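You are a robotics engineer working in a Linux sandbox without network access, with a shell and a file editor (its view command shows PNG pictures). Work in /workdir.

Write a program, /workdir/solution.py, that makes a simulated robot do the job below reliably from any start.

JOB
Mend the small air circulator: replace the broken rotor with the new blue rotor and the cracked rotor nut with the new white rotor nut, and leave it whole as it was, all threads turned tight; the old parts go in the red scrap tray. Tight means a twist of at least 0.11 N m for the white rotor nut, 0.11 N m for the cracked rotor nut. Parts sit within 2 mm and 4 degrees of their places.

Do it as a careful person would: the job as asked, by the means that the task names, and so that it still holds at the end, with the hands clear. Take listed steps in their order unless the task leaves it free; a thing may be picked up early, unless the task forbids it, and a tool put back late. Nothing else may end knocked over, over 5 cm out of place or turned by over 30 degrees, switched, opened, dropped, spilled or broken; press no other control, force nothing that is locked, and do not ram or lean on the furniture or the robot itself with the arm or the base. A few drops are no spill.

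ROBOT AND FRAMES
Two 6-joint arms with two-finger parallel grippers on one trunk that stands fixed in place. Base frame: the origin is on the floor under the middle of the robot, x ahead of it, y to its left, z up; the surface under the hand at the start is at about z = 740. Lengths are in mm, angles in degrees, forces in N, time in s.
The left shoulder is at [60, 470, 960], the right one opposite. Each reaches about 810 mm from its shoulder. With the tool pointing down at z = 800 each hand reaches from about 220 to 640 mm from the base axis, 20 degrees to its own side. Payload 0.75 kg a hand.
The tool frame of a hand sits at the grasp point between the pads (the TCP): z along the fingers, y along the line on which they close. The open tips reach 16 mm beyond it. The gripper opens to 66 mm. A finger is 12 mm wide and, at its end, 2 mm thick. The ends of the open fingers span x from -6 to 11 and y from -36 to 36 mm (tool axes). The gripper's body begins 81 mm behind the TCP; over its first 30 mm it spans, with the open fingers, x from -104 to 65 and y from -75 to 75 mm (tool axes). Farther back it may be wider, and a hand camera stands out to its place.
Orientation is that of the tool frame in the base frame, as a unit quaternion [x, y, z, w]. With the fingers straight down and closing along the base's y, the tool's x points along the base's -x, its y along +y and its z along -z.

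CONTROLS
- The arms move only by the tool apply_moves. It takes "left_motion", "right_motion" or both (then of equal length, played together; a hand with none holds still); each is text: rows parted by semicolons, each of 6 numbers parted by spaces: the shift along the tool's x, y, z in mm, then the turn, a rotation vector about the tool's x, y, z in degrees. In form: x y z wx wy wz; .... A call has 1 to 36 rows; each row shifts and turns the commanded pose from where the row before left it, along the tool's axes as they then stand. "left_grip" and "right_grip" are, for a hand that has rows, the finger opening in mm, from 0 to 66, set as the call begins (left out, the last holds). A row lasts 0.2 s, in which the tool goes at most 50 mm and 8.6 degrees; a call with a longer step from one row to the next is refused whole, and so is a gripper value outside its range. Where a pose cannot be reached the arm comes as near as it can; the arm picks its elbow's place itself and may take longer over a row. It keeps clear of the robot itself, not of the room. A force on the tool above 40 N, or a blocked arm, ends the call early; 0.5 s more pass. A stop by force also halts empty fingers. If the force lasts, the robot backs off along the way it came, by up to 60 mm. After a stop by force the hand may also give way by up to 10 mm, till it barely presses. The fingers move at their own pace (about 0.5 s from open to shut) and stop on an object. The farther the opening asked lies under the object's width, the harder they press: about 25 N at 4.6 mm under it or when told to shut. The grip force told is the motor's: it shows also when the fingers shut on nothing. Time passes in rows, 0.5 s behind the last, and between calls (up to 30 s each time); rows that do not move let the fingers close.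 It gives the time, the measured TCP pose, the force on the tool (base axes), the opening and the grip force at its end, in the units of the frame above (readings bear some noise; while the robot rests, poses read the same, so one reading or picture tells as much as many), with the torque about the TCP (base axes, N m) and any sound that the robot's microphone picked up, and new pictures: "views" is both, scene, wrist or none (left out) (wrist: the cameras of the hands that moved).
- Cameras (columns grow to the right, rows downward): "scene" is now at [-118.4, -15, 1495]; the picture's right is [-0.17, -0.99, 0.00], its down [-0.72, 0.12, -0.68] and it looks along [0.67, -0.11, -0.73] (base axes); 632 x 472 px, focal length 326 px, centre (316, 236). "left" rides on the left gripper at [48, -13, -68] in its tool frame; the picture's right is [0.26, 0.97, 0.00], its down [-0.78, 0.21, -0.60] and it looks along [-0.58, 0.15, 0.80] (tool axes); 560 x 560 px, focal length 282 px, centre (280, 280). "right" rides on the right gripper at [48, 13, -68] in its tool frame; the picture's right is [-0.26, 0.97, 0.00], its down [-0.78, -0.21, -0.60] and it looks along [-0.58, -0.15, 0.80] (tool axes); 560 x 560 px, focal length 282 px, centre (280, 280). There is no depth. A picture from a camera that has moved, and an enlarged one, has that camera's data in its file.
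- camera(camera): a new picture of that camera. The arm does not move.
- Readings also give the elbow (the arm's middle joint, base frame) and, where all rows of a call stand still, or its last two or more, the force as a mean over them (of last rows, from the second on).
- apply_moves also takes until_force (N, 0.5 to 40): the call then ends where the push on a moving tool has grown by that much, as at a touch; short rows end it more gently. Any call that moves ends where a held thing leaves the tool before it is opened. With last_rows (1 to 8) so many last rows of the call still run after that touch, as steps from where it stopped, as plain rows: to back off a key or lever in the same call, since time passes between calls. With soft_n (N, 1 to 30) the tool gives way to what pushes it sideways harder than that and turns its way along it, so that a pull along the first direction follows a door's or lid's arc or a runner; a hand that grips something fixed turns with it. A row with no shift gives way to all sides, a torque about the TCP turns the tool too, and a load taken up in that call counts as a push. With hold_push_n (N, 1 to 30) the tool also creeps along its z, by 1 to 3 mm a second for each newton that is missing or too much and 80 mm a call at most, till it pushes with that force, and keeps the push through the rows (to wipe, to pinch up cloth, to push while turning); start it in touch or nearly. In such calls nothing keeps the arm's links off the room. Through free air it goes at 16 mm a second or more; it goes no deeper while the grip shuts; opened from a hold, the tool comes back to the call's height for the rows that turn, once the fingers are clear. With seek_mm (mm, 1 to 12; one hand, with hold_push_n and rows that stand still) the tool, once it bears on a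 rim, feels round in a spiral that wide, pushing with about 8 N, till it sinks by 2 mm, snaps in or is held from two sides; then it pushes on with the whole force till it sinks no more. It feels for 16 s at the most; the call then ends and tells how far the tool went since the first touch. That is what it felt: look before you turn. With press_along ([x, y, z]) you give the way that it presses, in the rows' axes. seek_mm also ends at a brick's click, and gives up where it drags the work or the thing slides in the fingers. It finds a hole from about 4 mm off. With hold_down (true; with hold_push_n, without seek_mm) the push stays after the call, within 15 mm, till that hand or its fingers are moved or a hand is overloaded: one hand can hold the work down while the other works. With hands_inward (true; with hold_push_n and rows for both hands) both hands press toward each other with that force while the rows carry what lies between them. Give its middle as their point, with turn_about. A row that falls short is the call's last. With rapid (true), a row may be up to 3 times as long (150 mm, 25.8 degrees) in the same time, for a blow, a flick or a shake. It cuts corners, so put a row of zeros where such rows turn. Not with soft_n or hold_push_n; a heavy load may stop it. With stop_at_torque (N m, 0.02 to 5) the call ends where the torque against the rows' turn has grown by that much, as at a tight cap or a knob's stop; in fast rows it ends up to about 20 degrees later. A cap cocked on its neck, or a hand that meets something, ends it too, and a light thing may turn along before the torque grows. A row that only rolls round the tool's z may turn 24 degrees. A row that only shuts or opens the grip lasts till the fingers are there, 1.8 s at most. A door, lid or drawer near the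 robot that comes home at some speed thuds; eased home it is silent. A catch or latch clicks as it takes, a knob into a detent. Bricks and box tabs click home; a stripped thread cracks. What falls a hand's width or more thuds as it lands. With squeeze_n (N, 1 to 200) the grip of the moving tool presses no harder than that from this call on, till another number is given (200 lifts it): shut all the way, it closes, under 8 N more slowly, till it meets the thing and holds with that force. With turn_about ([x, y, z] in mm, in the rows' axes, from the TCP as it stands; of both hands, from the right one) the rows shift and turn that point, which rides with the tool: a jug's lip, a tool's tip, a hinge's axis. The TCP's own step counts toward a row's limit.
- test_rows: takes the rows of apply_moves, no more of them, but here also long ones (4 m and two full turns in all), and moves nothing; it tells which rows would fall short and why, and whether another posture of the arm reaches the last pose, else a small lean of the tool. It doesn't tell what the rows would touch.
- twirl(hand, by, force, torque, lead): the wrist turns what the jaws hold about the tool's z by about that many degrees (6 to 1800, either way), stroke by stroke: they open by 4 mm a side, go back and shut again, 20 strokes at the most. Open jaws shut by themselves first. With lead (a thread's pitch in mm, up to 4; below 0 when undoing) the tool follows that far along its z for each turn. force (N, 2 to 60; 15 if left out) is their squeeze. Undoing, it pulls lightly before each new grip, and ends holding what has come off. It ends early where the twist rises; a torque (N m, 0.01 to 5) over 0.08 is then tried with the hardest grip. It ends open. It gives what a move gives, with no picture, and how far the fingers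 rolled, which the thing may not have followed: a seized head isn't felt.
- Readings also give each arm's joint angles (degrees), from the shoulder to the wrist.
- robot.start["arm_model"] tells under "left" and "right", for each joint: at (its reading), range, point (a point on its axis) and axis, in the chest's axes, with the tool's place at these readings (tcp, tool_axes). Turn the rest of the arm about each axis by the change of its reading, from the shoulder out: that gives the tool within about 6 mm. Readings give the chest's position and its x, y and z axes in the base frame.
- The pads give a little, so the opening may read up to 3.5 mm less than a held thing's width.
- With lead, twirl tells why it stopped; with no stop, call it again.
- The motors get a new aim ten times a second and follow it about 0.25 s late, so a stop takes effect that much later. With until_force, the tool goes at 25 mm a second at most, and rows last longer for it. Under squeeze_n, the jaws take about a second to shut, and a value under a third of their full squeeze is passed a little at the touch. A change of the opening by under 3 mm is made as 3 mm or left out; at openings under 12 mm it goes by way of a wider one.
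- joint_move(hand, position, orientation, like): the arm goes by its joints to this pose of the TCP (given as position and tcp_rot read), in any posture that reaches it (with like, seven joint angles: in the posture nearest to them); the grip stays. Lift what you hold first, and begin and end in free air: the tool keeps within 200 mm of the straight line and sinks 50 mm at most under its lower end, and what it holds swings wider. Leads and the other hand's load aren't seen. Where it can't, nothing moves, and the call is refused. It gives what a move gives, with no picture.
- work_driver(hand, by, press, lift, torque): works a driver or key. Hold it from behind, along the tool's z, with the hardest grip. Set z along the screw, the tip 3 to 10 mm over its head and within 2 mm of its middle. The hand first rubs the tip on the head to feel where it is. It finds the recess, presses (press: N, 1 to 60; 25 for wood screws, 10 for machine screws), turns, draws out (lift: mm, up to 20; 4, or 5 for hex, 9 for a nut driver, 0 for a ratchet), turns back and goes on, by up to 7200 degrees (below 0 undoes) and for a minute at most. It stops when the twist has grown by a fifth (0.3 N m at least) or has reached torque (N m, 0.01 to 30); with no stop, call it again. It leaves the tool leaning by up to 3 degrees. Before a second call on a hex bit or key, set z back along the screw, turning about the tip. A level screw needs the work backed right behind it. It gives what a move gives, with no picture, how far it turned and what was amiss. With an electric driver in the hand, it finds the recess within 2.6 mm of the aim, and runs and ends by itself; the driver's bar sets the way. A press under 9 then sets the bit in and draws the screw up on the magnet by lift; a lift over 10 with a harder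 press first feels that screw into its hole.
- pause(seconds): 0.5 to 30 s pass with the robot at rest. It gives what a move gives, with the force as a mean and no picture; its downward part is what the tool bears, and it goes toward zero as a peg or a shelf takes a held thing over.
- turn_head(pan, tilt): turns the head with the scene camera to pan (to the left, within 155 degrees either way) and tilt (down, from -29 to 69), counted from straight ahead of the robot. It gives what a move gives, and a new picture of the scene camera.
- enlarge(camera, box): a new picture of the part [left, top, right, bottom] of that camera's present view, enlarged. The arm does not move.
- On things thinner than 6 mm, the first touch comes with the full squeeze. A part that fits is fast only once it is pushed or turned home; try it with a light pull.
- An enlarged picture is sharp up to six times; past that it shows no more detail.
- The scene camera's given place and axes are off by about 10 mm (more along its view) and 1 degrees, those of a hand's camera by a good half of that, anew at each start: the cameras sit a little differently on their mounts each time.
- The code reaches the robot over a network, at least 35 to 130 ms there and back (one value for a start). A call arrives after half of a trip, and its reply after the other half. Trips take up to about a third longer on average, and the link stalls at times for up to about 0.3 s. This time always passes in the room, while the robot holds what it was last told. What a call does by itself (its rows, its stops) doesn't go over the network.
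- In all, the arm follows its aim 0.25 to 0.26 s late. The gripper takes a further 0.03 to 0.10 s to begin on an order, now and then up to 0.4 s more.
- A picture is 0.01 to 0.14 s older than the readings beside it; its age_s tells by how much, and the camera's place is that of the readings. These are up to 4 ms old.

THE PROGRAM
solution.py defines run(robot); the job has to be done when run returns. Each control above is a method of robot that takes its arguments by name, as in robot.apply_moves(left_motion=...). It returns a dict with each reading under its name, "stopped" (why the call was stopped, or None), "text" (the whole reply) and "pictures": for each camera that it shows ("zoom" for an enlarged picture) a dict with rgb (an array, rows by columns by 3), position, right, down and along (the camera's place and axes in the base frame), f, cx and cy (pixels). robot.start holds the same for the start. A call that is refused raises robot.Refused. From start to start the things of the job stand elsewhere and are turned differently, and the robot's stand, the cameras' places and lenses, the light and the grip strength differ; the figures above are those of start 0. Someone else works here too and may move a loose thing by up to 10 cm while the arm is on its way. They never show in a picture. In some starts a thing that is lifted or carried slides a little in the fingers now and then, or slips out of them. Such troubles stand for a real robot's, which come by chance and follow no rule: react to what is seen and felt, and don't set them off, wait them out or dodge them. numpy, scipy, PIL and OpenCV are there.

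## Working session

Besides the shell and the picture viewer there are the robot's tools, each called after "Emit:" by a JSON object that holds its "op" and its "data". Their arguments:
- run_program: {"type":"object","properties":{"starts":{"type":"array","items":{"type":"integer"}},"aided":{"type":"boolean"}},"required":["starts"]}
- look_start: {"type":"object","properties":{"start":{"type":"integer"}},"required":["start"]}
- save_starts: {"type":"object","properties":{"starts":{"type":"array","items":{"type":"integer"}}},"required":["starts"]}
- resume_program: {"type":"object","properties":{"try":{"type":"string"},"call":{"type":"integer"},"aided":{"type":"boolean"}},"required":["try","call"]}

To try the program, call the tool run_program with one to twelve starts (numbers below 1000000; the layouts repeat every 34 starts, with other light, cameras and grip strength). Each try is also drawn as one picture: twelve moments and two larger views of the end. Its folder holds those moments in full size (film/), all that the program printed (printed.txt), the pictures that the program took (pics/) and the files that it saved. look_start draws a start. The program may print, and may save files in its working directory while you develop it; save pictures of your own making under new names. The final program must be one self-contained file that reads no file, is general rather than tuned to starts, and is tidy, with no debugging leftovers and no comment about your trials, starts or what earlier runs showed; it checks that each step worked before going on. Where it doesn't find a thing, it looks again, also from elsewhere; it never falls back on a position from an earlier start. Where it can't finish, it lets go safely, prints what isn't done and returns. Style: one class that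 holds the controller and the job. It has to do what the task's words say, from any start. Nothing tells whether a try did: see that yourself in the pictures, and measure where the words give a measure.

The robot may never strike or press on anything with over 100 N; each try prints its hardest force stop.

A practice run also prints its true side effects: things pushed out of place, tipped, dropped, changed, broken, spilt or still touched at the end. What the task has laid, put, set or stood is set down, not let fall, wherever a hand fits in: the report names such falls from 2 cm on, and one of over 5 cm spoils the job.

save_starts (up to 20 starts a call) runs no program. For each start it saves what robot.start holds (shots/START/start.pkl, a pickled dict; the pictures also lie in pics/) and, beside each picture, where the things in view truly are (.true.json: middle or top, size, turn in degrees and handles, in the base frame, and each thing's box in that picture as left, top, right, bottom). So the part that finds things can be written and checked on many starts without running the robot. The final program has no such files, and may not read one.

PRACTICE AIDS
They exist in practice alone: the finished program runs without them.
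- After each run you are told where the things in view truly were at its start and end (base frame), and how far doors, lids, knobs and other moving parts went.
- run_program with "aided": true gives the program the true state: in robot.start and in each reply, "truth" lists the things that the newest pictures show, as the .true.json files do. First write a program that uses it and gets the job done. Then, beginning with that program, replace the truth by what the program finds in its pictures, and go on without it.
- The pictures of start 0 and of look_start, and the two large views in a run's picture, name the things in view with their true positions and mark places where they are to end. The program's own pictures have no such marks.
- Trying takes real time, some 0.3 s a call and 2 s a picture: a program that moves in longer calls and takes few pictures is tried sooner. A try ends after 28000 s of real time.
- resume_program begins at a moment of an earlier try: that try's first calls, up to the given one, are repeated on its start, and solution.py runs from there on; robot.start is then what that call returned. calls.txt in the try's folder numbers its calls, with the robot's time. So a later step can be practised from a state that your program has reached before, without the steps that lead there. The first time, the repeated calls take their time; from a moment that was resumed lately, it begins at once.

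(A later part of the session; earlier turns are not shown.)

```bash
cd /workdir && cat src/motion.py
```

```text
    # ------------------------------------------------------------------ kinematics

    def make_arm(self, name, side):
        model = self.now["arm_model"][name]
        axes, points = np.array(model["axis"])[JOINTS], np.array(model["point"])[JOINTS]
        shoulder = np.r_[points[0, :2], points[1, 2]]
        tool_axes = Rotation.from_matrix(np.transpose(model["tool_axes"])).as_matrix()
        lens = Rotation.from_euler("ZYX", [90 - side * 14.87, 0, -36.62], degrees=True).as_matrix()
        arm = SimpleNamespace(
            name=name, at=np.array(model["at"])[JOINTS], limits=np.array(model["range"])[JOINTS],
            axes=axes / norm(axes, axis=1)[:, None], points=points - shoulder,
            shoulder=shoulder + np.round(self.now["chest position"]),
            tool=frame(model["tcp"] - shoulder, tool_axes), lens=frame([47.7, -side * 13.5, -68.4], lens),
            fit=np.zeros(18), doubt=np.diag(FIT_SPREAD ** 2), views=[], sag=SAG.copy(), friction=FRICTION.copy(),
            wound=0, held=None, in_step=False)
        self.read_arm(arm)
        arm.command = self.aim_for(arm, arm.q)
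        return arm

    @staticmethod
    def forward(arm, q, jacobian=False):
        """The tool's pose from the shoulder; on request also its change for each degree of a joint."""
        pose, axes, points = np.eye(4), [], []
        for axis, point, turn in zip(arm.axes, arm.points, q - arm.at):
            axes.append(pose[:3, :3] @ axis)
            points.append(carry(pose, point))
            rotation = spin(axis * turn)
            pose = pose @ frame(point - rotation @ point, rotation)
        pose = pose @ arm.tool
        if jacobian:
            return pose, np.vstack([np.radians(np.cross(axes, pose[:3, 3] - points)).T, np.transpose(axes)])
        return pose

    def inverse(self, arm, goal, q):
        for _ in range(40):
            pose, jacobian = self.forward(arm, q, True)
            error = np.r_[goal[:3, 3] - pose[:3, 3], step_of(goal @ inv(pose))[3:]]
            change = np.linalg.solve(jacobian, error)
            largest = np.abs(change).max()
            q = q + change * min(1, 15 / (largest + 1e-9))
            q[2] = max(q[2], 12)
            if largest < 0.01:
                return q
        return None

    def read_arm(self, arm):
        """Take the joints from the last reply; the tool's position refines their rounded readings."""
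        angles = np.array(self.now[arm.name + "_joint angles"])[JOINTS]
        pose, jacobian = self.forward(arm, angles, True)
        miss = self.now[arm.name + "_position"] - arm.shoulder - pose[:3, 3]
        arm.q = angles + jacobian[:3].T @ np.linalg.solve(jacobian[:3] @ jacobian[:3].T + 3 * np.eye(3), miss)
        arm.gap = self.now[arm.name + "_finger_gap"]

    def mount(self, arm, fit=None):
        return frame(arm.shoulder - self.origin) @ nudge((arm.fit if fit is None else fit)[12:])

    def tool(self, arm, q=None, fit=None):
        """Where the tool truly is, in the work frame."""
        q, fit = arm.q if q is None else q, arm.fit if fit is None else fit
        return self.mount(arm, fit) @ self.forward(arm, q + fit[6:12])

    @staticmethod
    def lens(arm, fit):
        return shifted(arm.lens, fit[:3]) @ frame(rotation=spin(fit[3:6]))

    def other(self, arm):
        return self.left if arm is self.right else self.right

    def azimuth(self, arm, place):
        return bearing(place - self.mount(arm)[:3, 3])

    def joints_for(self, arm, pose, spare=0):
        """The joint angles that put the tool at this pose, or None where the arm can't reach so far beyond it."""
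        goal = inv(self.mount(arm)) @ pose
        wrist, body = carry(goal, [0, 0, -200]), carry(pose, mirrored(BODY_CORNERS))
        if not 190 + spare < norm(wrist) < 596 - spare or body[:, 1].min() < WALL + spare:
            return None
        q = np.array([bearing(wrist) * arm.axes[0, 2], 15, 80, 0, 70, 0])
        q[5] = bearing(self.forward(arm, q)[:3, :3].T @ goal[:3, 0]) * np.sign(arm.axes[5] @ arm.tool[:3, 2])
        q = self.inverse(arm, goal, q)
        if q is None:
            return None
        q = q - arm.fit[6:12]
        wrist_bent = q[4] > 4 + spare and abs(q[3]) < 75 - spare
        return q if wrist_bent and (q > arm.limits[:, 0] + 4).all() and (q < arm.limits[:, 1] - 4).all() else None

    # ------------------------------------------------------------------ moving

    def call(self, control, **arguments):
        try:
            reply = getattr(self.robot, control)(**arguments)
        except self.robot.Refused as refusal:
            raise Setback("the robot refused a call (%s)" % refusal)
        if "left_position" in reply:
            self.now = reply
            for arm in self.arms:
                self.read_arm(arm)
        for sound in (reply.get("heard") or "").split(", "):
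            if sound in ("pop", "snap"):
                self.hear_catch(sound == "snap")
        return reply

    def hear_catch(self, latched):
        """A pin's catch was heard: that of the pin at the right hand, else it is unknown which."""
        near = [pin for pin in self.pins if norm((self.seat_of(pin) - self.tool(self.right)[:3, 3])[:2]) < 30]
        for pin in near or [pin for pin in self.pins if pin.latched != latched]:
            pin.latched = latched if near else None

    def aim_for(self, arm, q):
        """The command under which the soft joints would rest at these angles, friction aside."""
        return q + arm.sag + SAG_PER_REACH * (norm(self.forward(arm, q)[:2, 3]) - 450)

    def at_ease(self, arm):
        """The command that neither presses nor moves a joint; the present one where that is near enough."""
        present, neutral = arm.command - arm.wound, self.aim_for(arm, arm.q)
        return np.where(np.abs(present - neutral) < [0.08, 0.15, 0.25, 0.4, 0.15, 0.4], present, neutral)

    def play(self, arm, commands, grip=None, **options):
        """Command these joint angles, one a row. Tells whether all rows ran."""
        if grip is not None:
            options[arm.name + "_grip"] = float(grip)
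        for first in range(0, len(commands), 36):
            batch = commands[first:first + 36]
            poses = [self.forward(arm, q) for q in [arm.command, *batch]]
            rows = [" ".join("%.3f" % v for v in step_of(inv(a) @ b)) for a, b in zip(poses, poses[1:])]
            stopped = self.call("apply_moves", **{arm.name + "_motion": ";".join(rows)}, **options)["stopped"]
            arm.command, self.stop = batch[-1], stopped or ""
            if stopped:
                arm.command, arm.wound, arm.in_step = self.aim_for(arm, arm.q), 0, False
                self.regain_command(arm)
            if arm.held and (arm.gap < arm.held.width - 4 or "left the tool" in self.stop):
                self.lose(arm)
            if stopped:
                return False
        return True

    def regain_command(self, arm):
        """Rows only add up, and a stop loses their count; so command an absolute pose again."""
        if not arm.in_step or not arm.held:
            pose = shifted(self.forward(arm, arm.command), arm.shoulder)
            with suppress(Setback):
                self.call("joint_move", hand=arm.name, position=pose[:3, 3].tolist(),
                          orientation=Rotation.from_matrix(pose[:3, :3]).as_quat().tolist(),
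                          like=list(self.now[arm.name + "_joint angles"]))
                arm.in_step = True

    def move(self, arm, pose, pace=22, free=True, **options):
        """Go straight to the pose, leading each joint by its sag and friction. Pace is in mm a row."""
        goal = self.joints_for(arm, pose)
        if goal is None:
            raise Setback("the %s arm can't reach a place it needs" % arm.name)
        start, end = self.forward(arm, arm.q)[:3, 3], self.forward(arm, goal)[:3, 3]
        length, turn = norm(end - start), np.abs(goal - arm.q).max()
        count = int(max(2, np.sqrt(length * 12 / pace), length / pace, turn / 4) + 0.99)
        path = [arm.q]
        for share in (1 - np.cos(np.pi * np.arange(1, count + 1) / count)) / 2:
            blend = arm.q + share * (goal - arm.q)
            q = self.inverse(arm, frame(start + share * (end - start), self.forward(arm, blend)[:3, :3]), blend)
            path.append(blend if q is None else q)
        return self.follow(arm, path, free, **options)

    def follow(self, arm, path, free=False, wound=0, **options):
        """Run through these joint angles. In free air, learn the arm's sag from where it ends."""
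        lead = np.clip(arm.command - arm.wound - self.aim_for(arm, arm.q), -arm.friction, arm.friction)
        commands, arm.wound = [], wound
        for before, q in zip(path, path[1:]):
            lead = np.clip(lead + 8 * (q - before), -arm.friction, arm.friction)
            commands.append(self.aim_for(arm, q) + lead + wound)
        if not self.play(arm, self.spaced(arm, commands, 3 if options.get("rapid") else 1), **options):
            return False
        if free and arm.in_step:
            sure = np.abs(lead) >= arm.friction
            self.learn_sag(arm, 0.6 * sure * np.clip(path[-1] - arm.q, -0.8, 0.8) * (SAG != 0))
        return True

    @staticmethod
    def learn_sag(arm, change):
        """Keep the learnt sag within bounds: a joint that was blocked would teach nonsense."""
        arm.sag = np.clip(arm.sag + change, SAG - 0.55, SAG + 0.55)

    def spaced(self, arm, commands, haste=1):
        """Put in further rows wherever a step would be too long for one, and two in which the arm comes to rest."""
        rows, ahead = [arm.command], list(commands)
        while ahead:
            step = step_of(inv(self.forward(arm, rows[-1])) @ self.forward(arm, ahead[0]))
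            length = max(norm(step[:3]) / 42, norm(step[3:]) / 7.5, np.abs(ahead[0] - rows[-1]).max() / 7.5)
            if length < haste:
                rows.append(ahead.pop(0))
            else:
                ahead[:1] = np.linspace(rows[-1], ahead[0], int(length / haste) + 2)[1:]
        return rows[1:] + [rows[-1]] * 2

    def safe_height(self):
        """The height at which an empty hand passes over the fan and whatever may lie on it."""
        if "fallen" in (self.guard.state, self.old_rotor.state, self.new_rotor.state):
            return 220
        return 177 if self.guard.state == "fitted" else 157

    def travel(self, arm, pose, **options):
        """Rise to a safe height, cross over, and come down to the pose."""
        here = self.tool(arm)
        height, part = self.safe_height(), arm.held
        if part:
            height += part.grip + part.radius * norm((here @ part.in_hand)[:2, 2])
        if norm((pose - here)[:2, 3]) < 25 and abs(wrapped(turn_of(pose) - turn_of(here))) < 20:
            height = min(height, max(here[2, 3], pose[2, 3]))
        if here[2, 3] < height - 8:
            self.move(arm, self.raised(arm, here, height), free=False)
        self.regain_command(arm)
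        stops = [self.raised(arm, pose, height), pose] if pose[2, 3] < height - 8 else [pose]
        if not all(self.move(arm, stop, **options) for stop in stops):
            raise Setback("the %s arm was stopped on its way" % arm.name)

    def rise(self, arm, distance, **options):
        here = self.tool(arm)
        self.move(arm, self.raised(arm, here, here[2, 3] + distance), free=False, **options)

    def raised(self, arm, pose, height):
        """The pose brought to this height, leaning outward as far as the reach needs."""
        place = np.r_[pose[:2, 3], height]
        hinge = along(self.azimuth(arm, place) - 90)
        for lean in range(0, 41, 2):
            high = frame(place, spin(hinge * lean) @ pose[:3, :3])
            if self.joints_for(arm, high, 4) is not None:
                break
        return high

    def levers(self, arm, point):
        """How far a point on the tool goes for a degree of each joint."""
        pose, jacobian = self.forward(arm, arm.q + arm.fit[6:12], True)
        swing = np.radians(np.cross(jacobian[3:].T, pose[:3, :3] @ point)).T
        return self.mount(arm)[:3, :3] @ (jacobian[:3] + swing)

    def winding(self, arm, point, push, way=-UP):
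        """How far each joint's command must lead for the point to push with this force, as a rule downward."""
        return push * np.degrees(way @ self.levers(arm, point)) / STIFFNESS

    def creep(self, arm, point, goal, push=0, sticky=1):
        """One fine step of a point on the tool, by waist, shoulder and wrist alone.

        The other joints stay stuck in their friction, so they add no error. Gives the change asked of each joint.
        """
        change = np.zeros(6)
        used = [0, 1, 4]
        change[used] = np.linalg.solve(self.levers(arm, point)[:, used], goal - carry(self.tool(arm), point))
        change = np.clip(change, -4, 4) * (np.abs(change) > [0.025, 0.06, 1, 1, 0.08, 1])
        led = self.aim_for(arm, arm.q + change) + np.sign(change) * arm.friction * sticky
        command = np.where(change, led, self.at_ease(arm))
        if np.any(arm.wound):
            command[3] = (arm.command - arm.wound)[3]
        arm.wound = self.winding(arm, point, push)
        self.play(arm, self.spaced(arm, [command + arm.wound]))
        return change

    def settle(self, arm, point, goal, slack, tries):
        """Bring a point on the tool to the goal in free air, learning what moves each joint. Gives the miss."""
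        for attempt in range(tries + 1):
            miss = carry(self.tool(arm), point) - goal
            left = miss * UP * (abs(miss[2]) < 1.7)
            if norm(miss - left) < slack or attempt == tries:
                return miss
            before = arm.q
            asked = self.creep(arm, point, goal + left)
            way, drift = np.sign(asked), (arm.q - before)[2]
            short = way * (before + asked - arm.q)
            short = np.clip(np.where(short > 0.8 * np.abs(asked), np.maximum(short, 0.1), short), -0.5, 0.5)
            change = 0.35 * short * way
            change[2] = -(drift + 0.3 * FRICTION[2] * np.sign(drift)) * (abs(drift) > 0.08)
            self.learn_sag(arm, change)
            arm.friction = np.clip(arm.friction + 0.35 * short * [1, 0, 0, 0, 1, 0], FRICTION / 2, FRICTION + 0.3)

    def centre(self, arm, point, goal):
        """Bring a point on the tool to rest at the goal. Tells whether it got there."""
        for tries in (4, 2, 2, 2):
            self.settle(arm, point, goal, 0.9, tries)
            blocked = self.now[arm.name + "_wrist_force"][2] > 6
            self.relax(arm)
            miss = carry(self.tool(arm), point) - goal
            if blocked or norm(miss[:2]) < 1.8 and -3.5 < miss[2] < 2.8:
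                break
        return norm(miss[:2]) < 3.5 and miss[2] < 4

    def lower(self, arm, point, goal, force):
        """Step a point on the tool down to the goal, unless it bears with this force first. Gives the height reached.

        The shoulder makes the steps, and the wrist keeps to a line; they shake it so that its friction doesn't count.
        """
        push, idle, place = 0, 1.5, carry(self.tool(arm), point)
        for _ in range(24):
            step = min(place[2] - goal[2], 2)
            if step < 0.6 or push > force + 4:
                break
            self.creep(arm, point, np.r_[goal[:2], place[2] - step], push, [1, 1, 1, 1, 0, 1])
            before, place = place, carry(self.tool(arm), point)
            short, borne = step - (before - place)[2], self.now[arm.name + "_wrist_force"][2]
            if short < 0.3 * step:
                idle = min(idle, borne)
            elif short > 0.6 * step and borne > idle + force:
                break
            push += 0.7 * short * max(1, force / 6 * (short > 0))
        return place[2]

    def glide(self, arm, point, miss, skew):
        """Carry a downward move on by one fine step, steering against a point's miss and the hand's skew.

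        The joints go on the way they came, so that their friction stays taken up.
        """
        command = self.inverse(arm, shifted(self.forward(arm, arm.command), -FINE_STEP * UP), arm.command)
        waist, wrist = np.linalg.solve(self.levers(arm, point)[:2, [0, 4]], -miss[:2])
        command[4] += 0.35 * wrist
        change, neutral = np.array([waist, 0, 0, 0, 0, skew]), self.aim_for(arm, arm.q)
        lead = np.sign(change) * np.maximum(np.sign(change) * (command - neutral), 0.3 * FRICTION) + 0.6 * change
        command = np.where(np.abs(change) > [0.035, 1, 1, 1, 1, 0.12], neutral + lead, command)
        self.play(arm, self.spaced(arm, [command]))

    def rock(self, arm, angle):
        """Roll the hand to and fro while it bears on."""
        shares = np.sin(np.linspace(0, 2 * np.pi, 13))
        self.play(arm, [arm.command + np.eye(6)[5] * angle * share for share in shares[1:]])

    def set_grip(self, arm, opening, **options):
        self.play(arm, [arm.command], grip=opening, **options)

    def relax(self, arm):
        """Stop pressing: command the pose that the arm has."""
        command, arm.wound = self.at_ease(arm), 0
        self.play(arm, self.spaced(arm, [command]))

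    def park(self, arm):
        pose = aim(arm.shoulder - self.origin + [260, 0, 30], 0)
        if norm((self.tool(arm) - pose)[:3, 3]) > 40:
            self.travel(arm, pose)
```

```bash
cd /workdir && cmp solution.py runs/121_start507/solution.py && cmp solution.py runs/120_start474/solution.py && echo same; grep -nEi 'truth|aided|open\(|imwrite|pickle|\.save|debug|trial|start [0-9]|earlier run|TODO' solution.py; grep -n 'print(' solution.py; grep -n '^class \|^import \|^from ' solution.py; python3 - <<'E'
import ast,re
s=open('/workdir/solution.py').read();t=ast.parse(s)
names=[n.name for n in ast.walk(t) if isinstance(n,ast.FunctionDef)]+[x.id for n in t.body if isinstance(n,ast.Assign) for tt in n.targets for x in ast.walk(tt) if isinstance(x,ast.Name)]
print('unused:',[n for n in names if len(re.findall(r'\b%s\b'%n,s))<2])
E
cat runs/12[01]_start*/printed.txt | sort | uniq -c
```

```text
same
2136:                print("While %s: %s." % (name, setback))
2153:                print("Not done: %s." % "; ".join(name for name, _ in steps[k:]))
2155:        print("The air circulator is mended.")
7:from contextlib import suppress
8:from functools import partial
9:from types import SimpleNamespace
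11:import cv2
12:import numpy as np
13:from numpy.linalg import inv, norm
14:from scipy.spatial.transform import Rotation
229:class Setback(Exception):
233:class Mender:
unused: ['__init__']
     24 The air circulator is mended.
      1 While fitting the blue rotor: the blue rotor isn't where it was seen.
      1 While fitting the guard: a guard pin has toppled in its lug.
      2 While fitting the guard: the guard slipped out of the fingers.
      1 While putting the cracked rotor nut in the tray: the cracked rotor nut isn't where it was seen.
      1 While putting the cracked rotor nut in the tray: the cracked rotor nut slipped out of the fingers.
      1 While putting the cracked rotor nut in the tray: the left arm was stopped on its way.
      2 While screwing the white nut on tight: the white rotor nut isn't where it was seen.
      2 While screwing the white nut on tight: there is no room for the hand at the white rotor nut.
```

View /workdir/runs/121_start507/film.png

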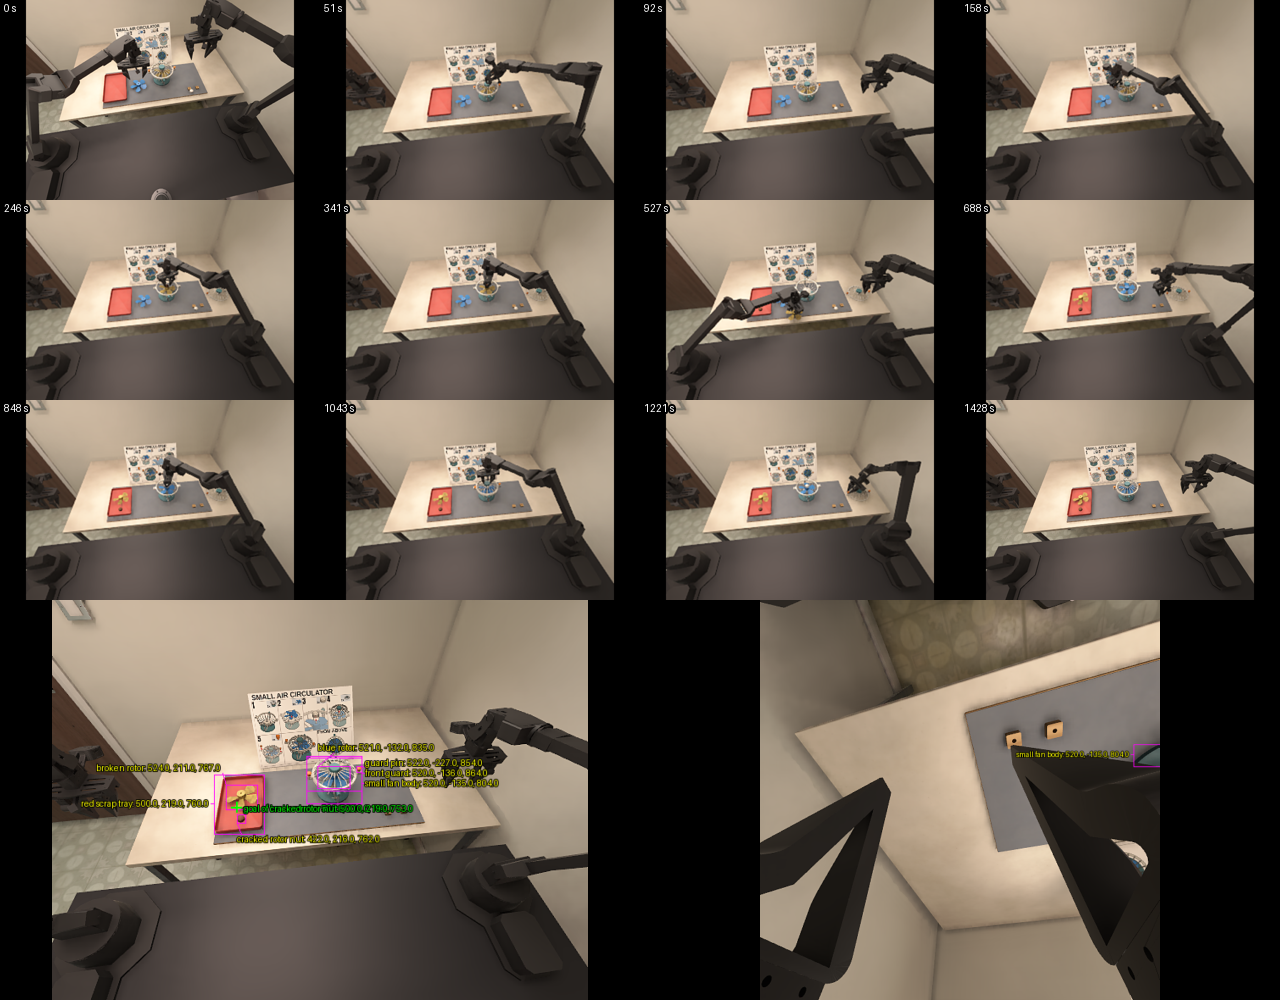

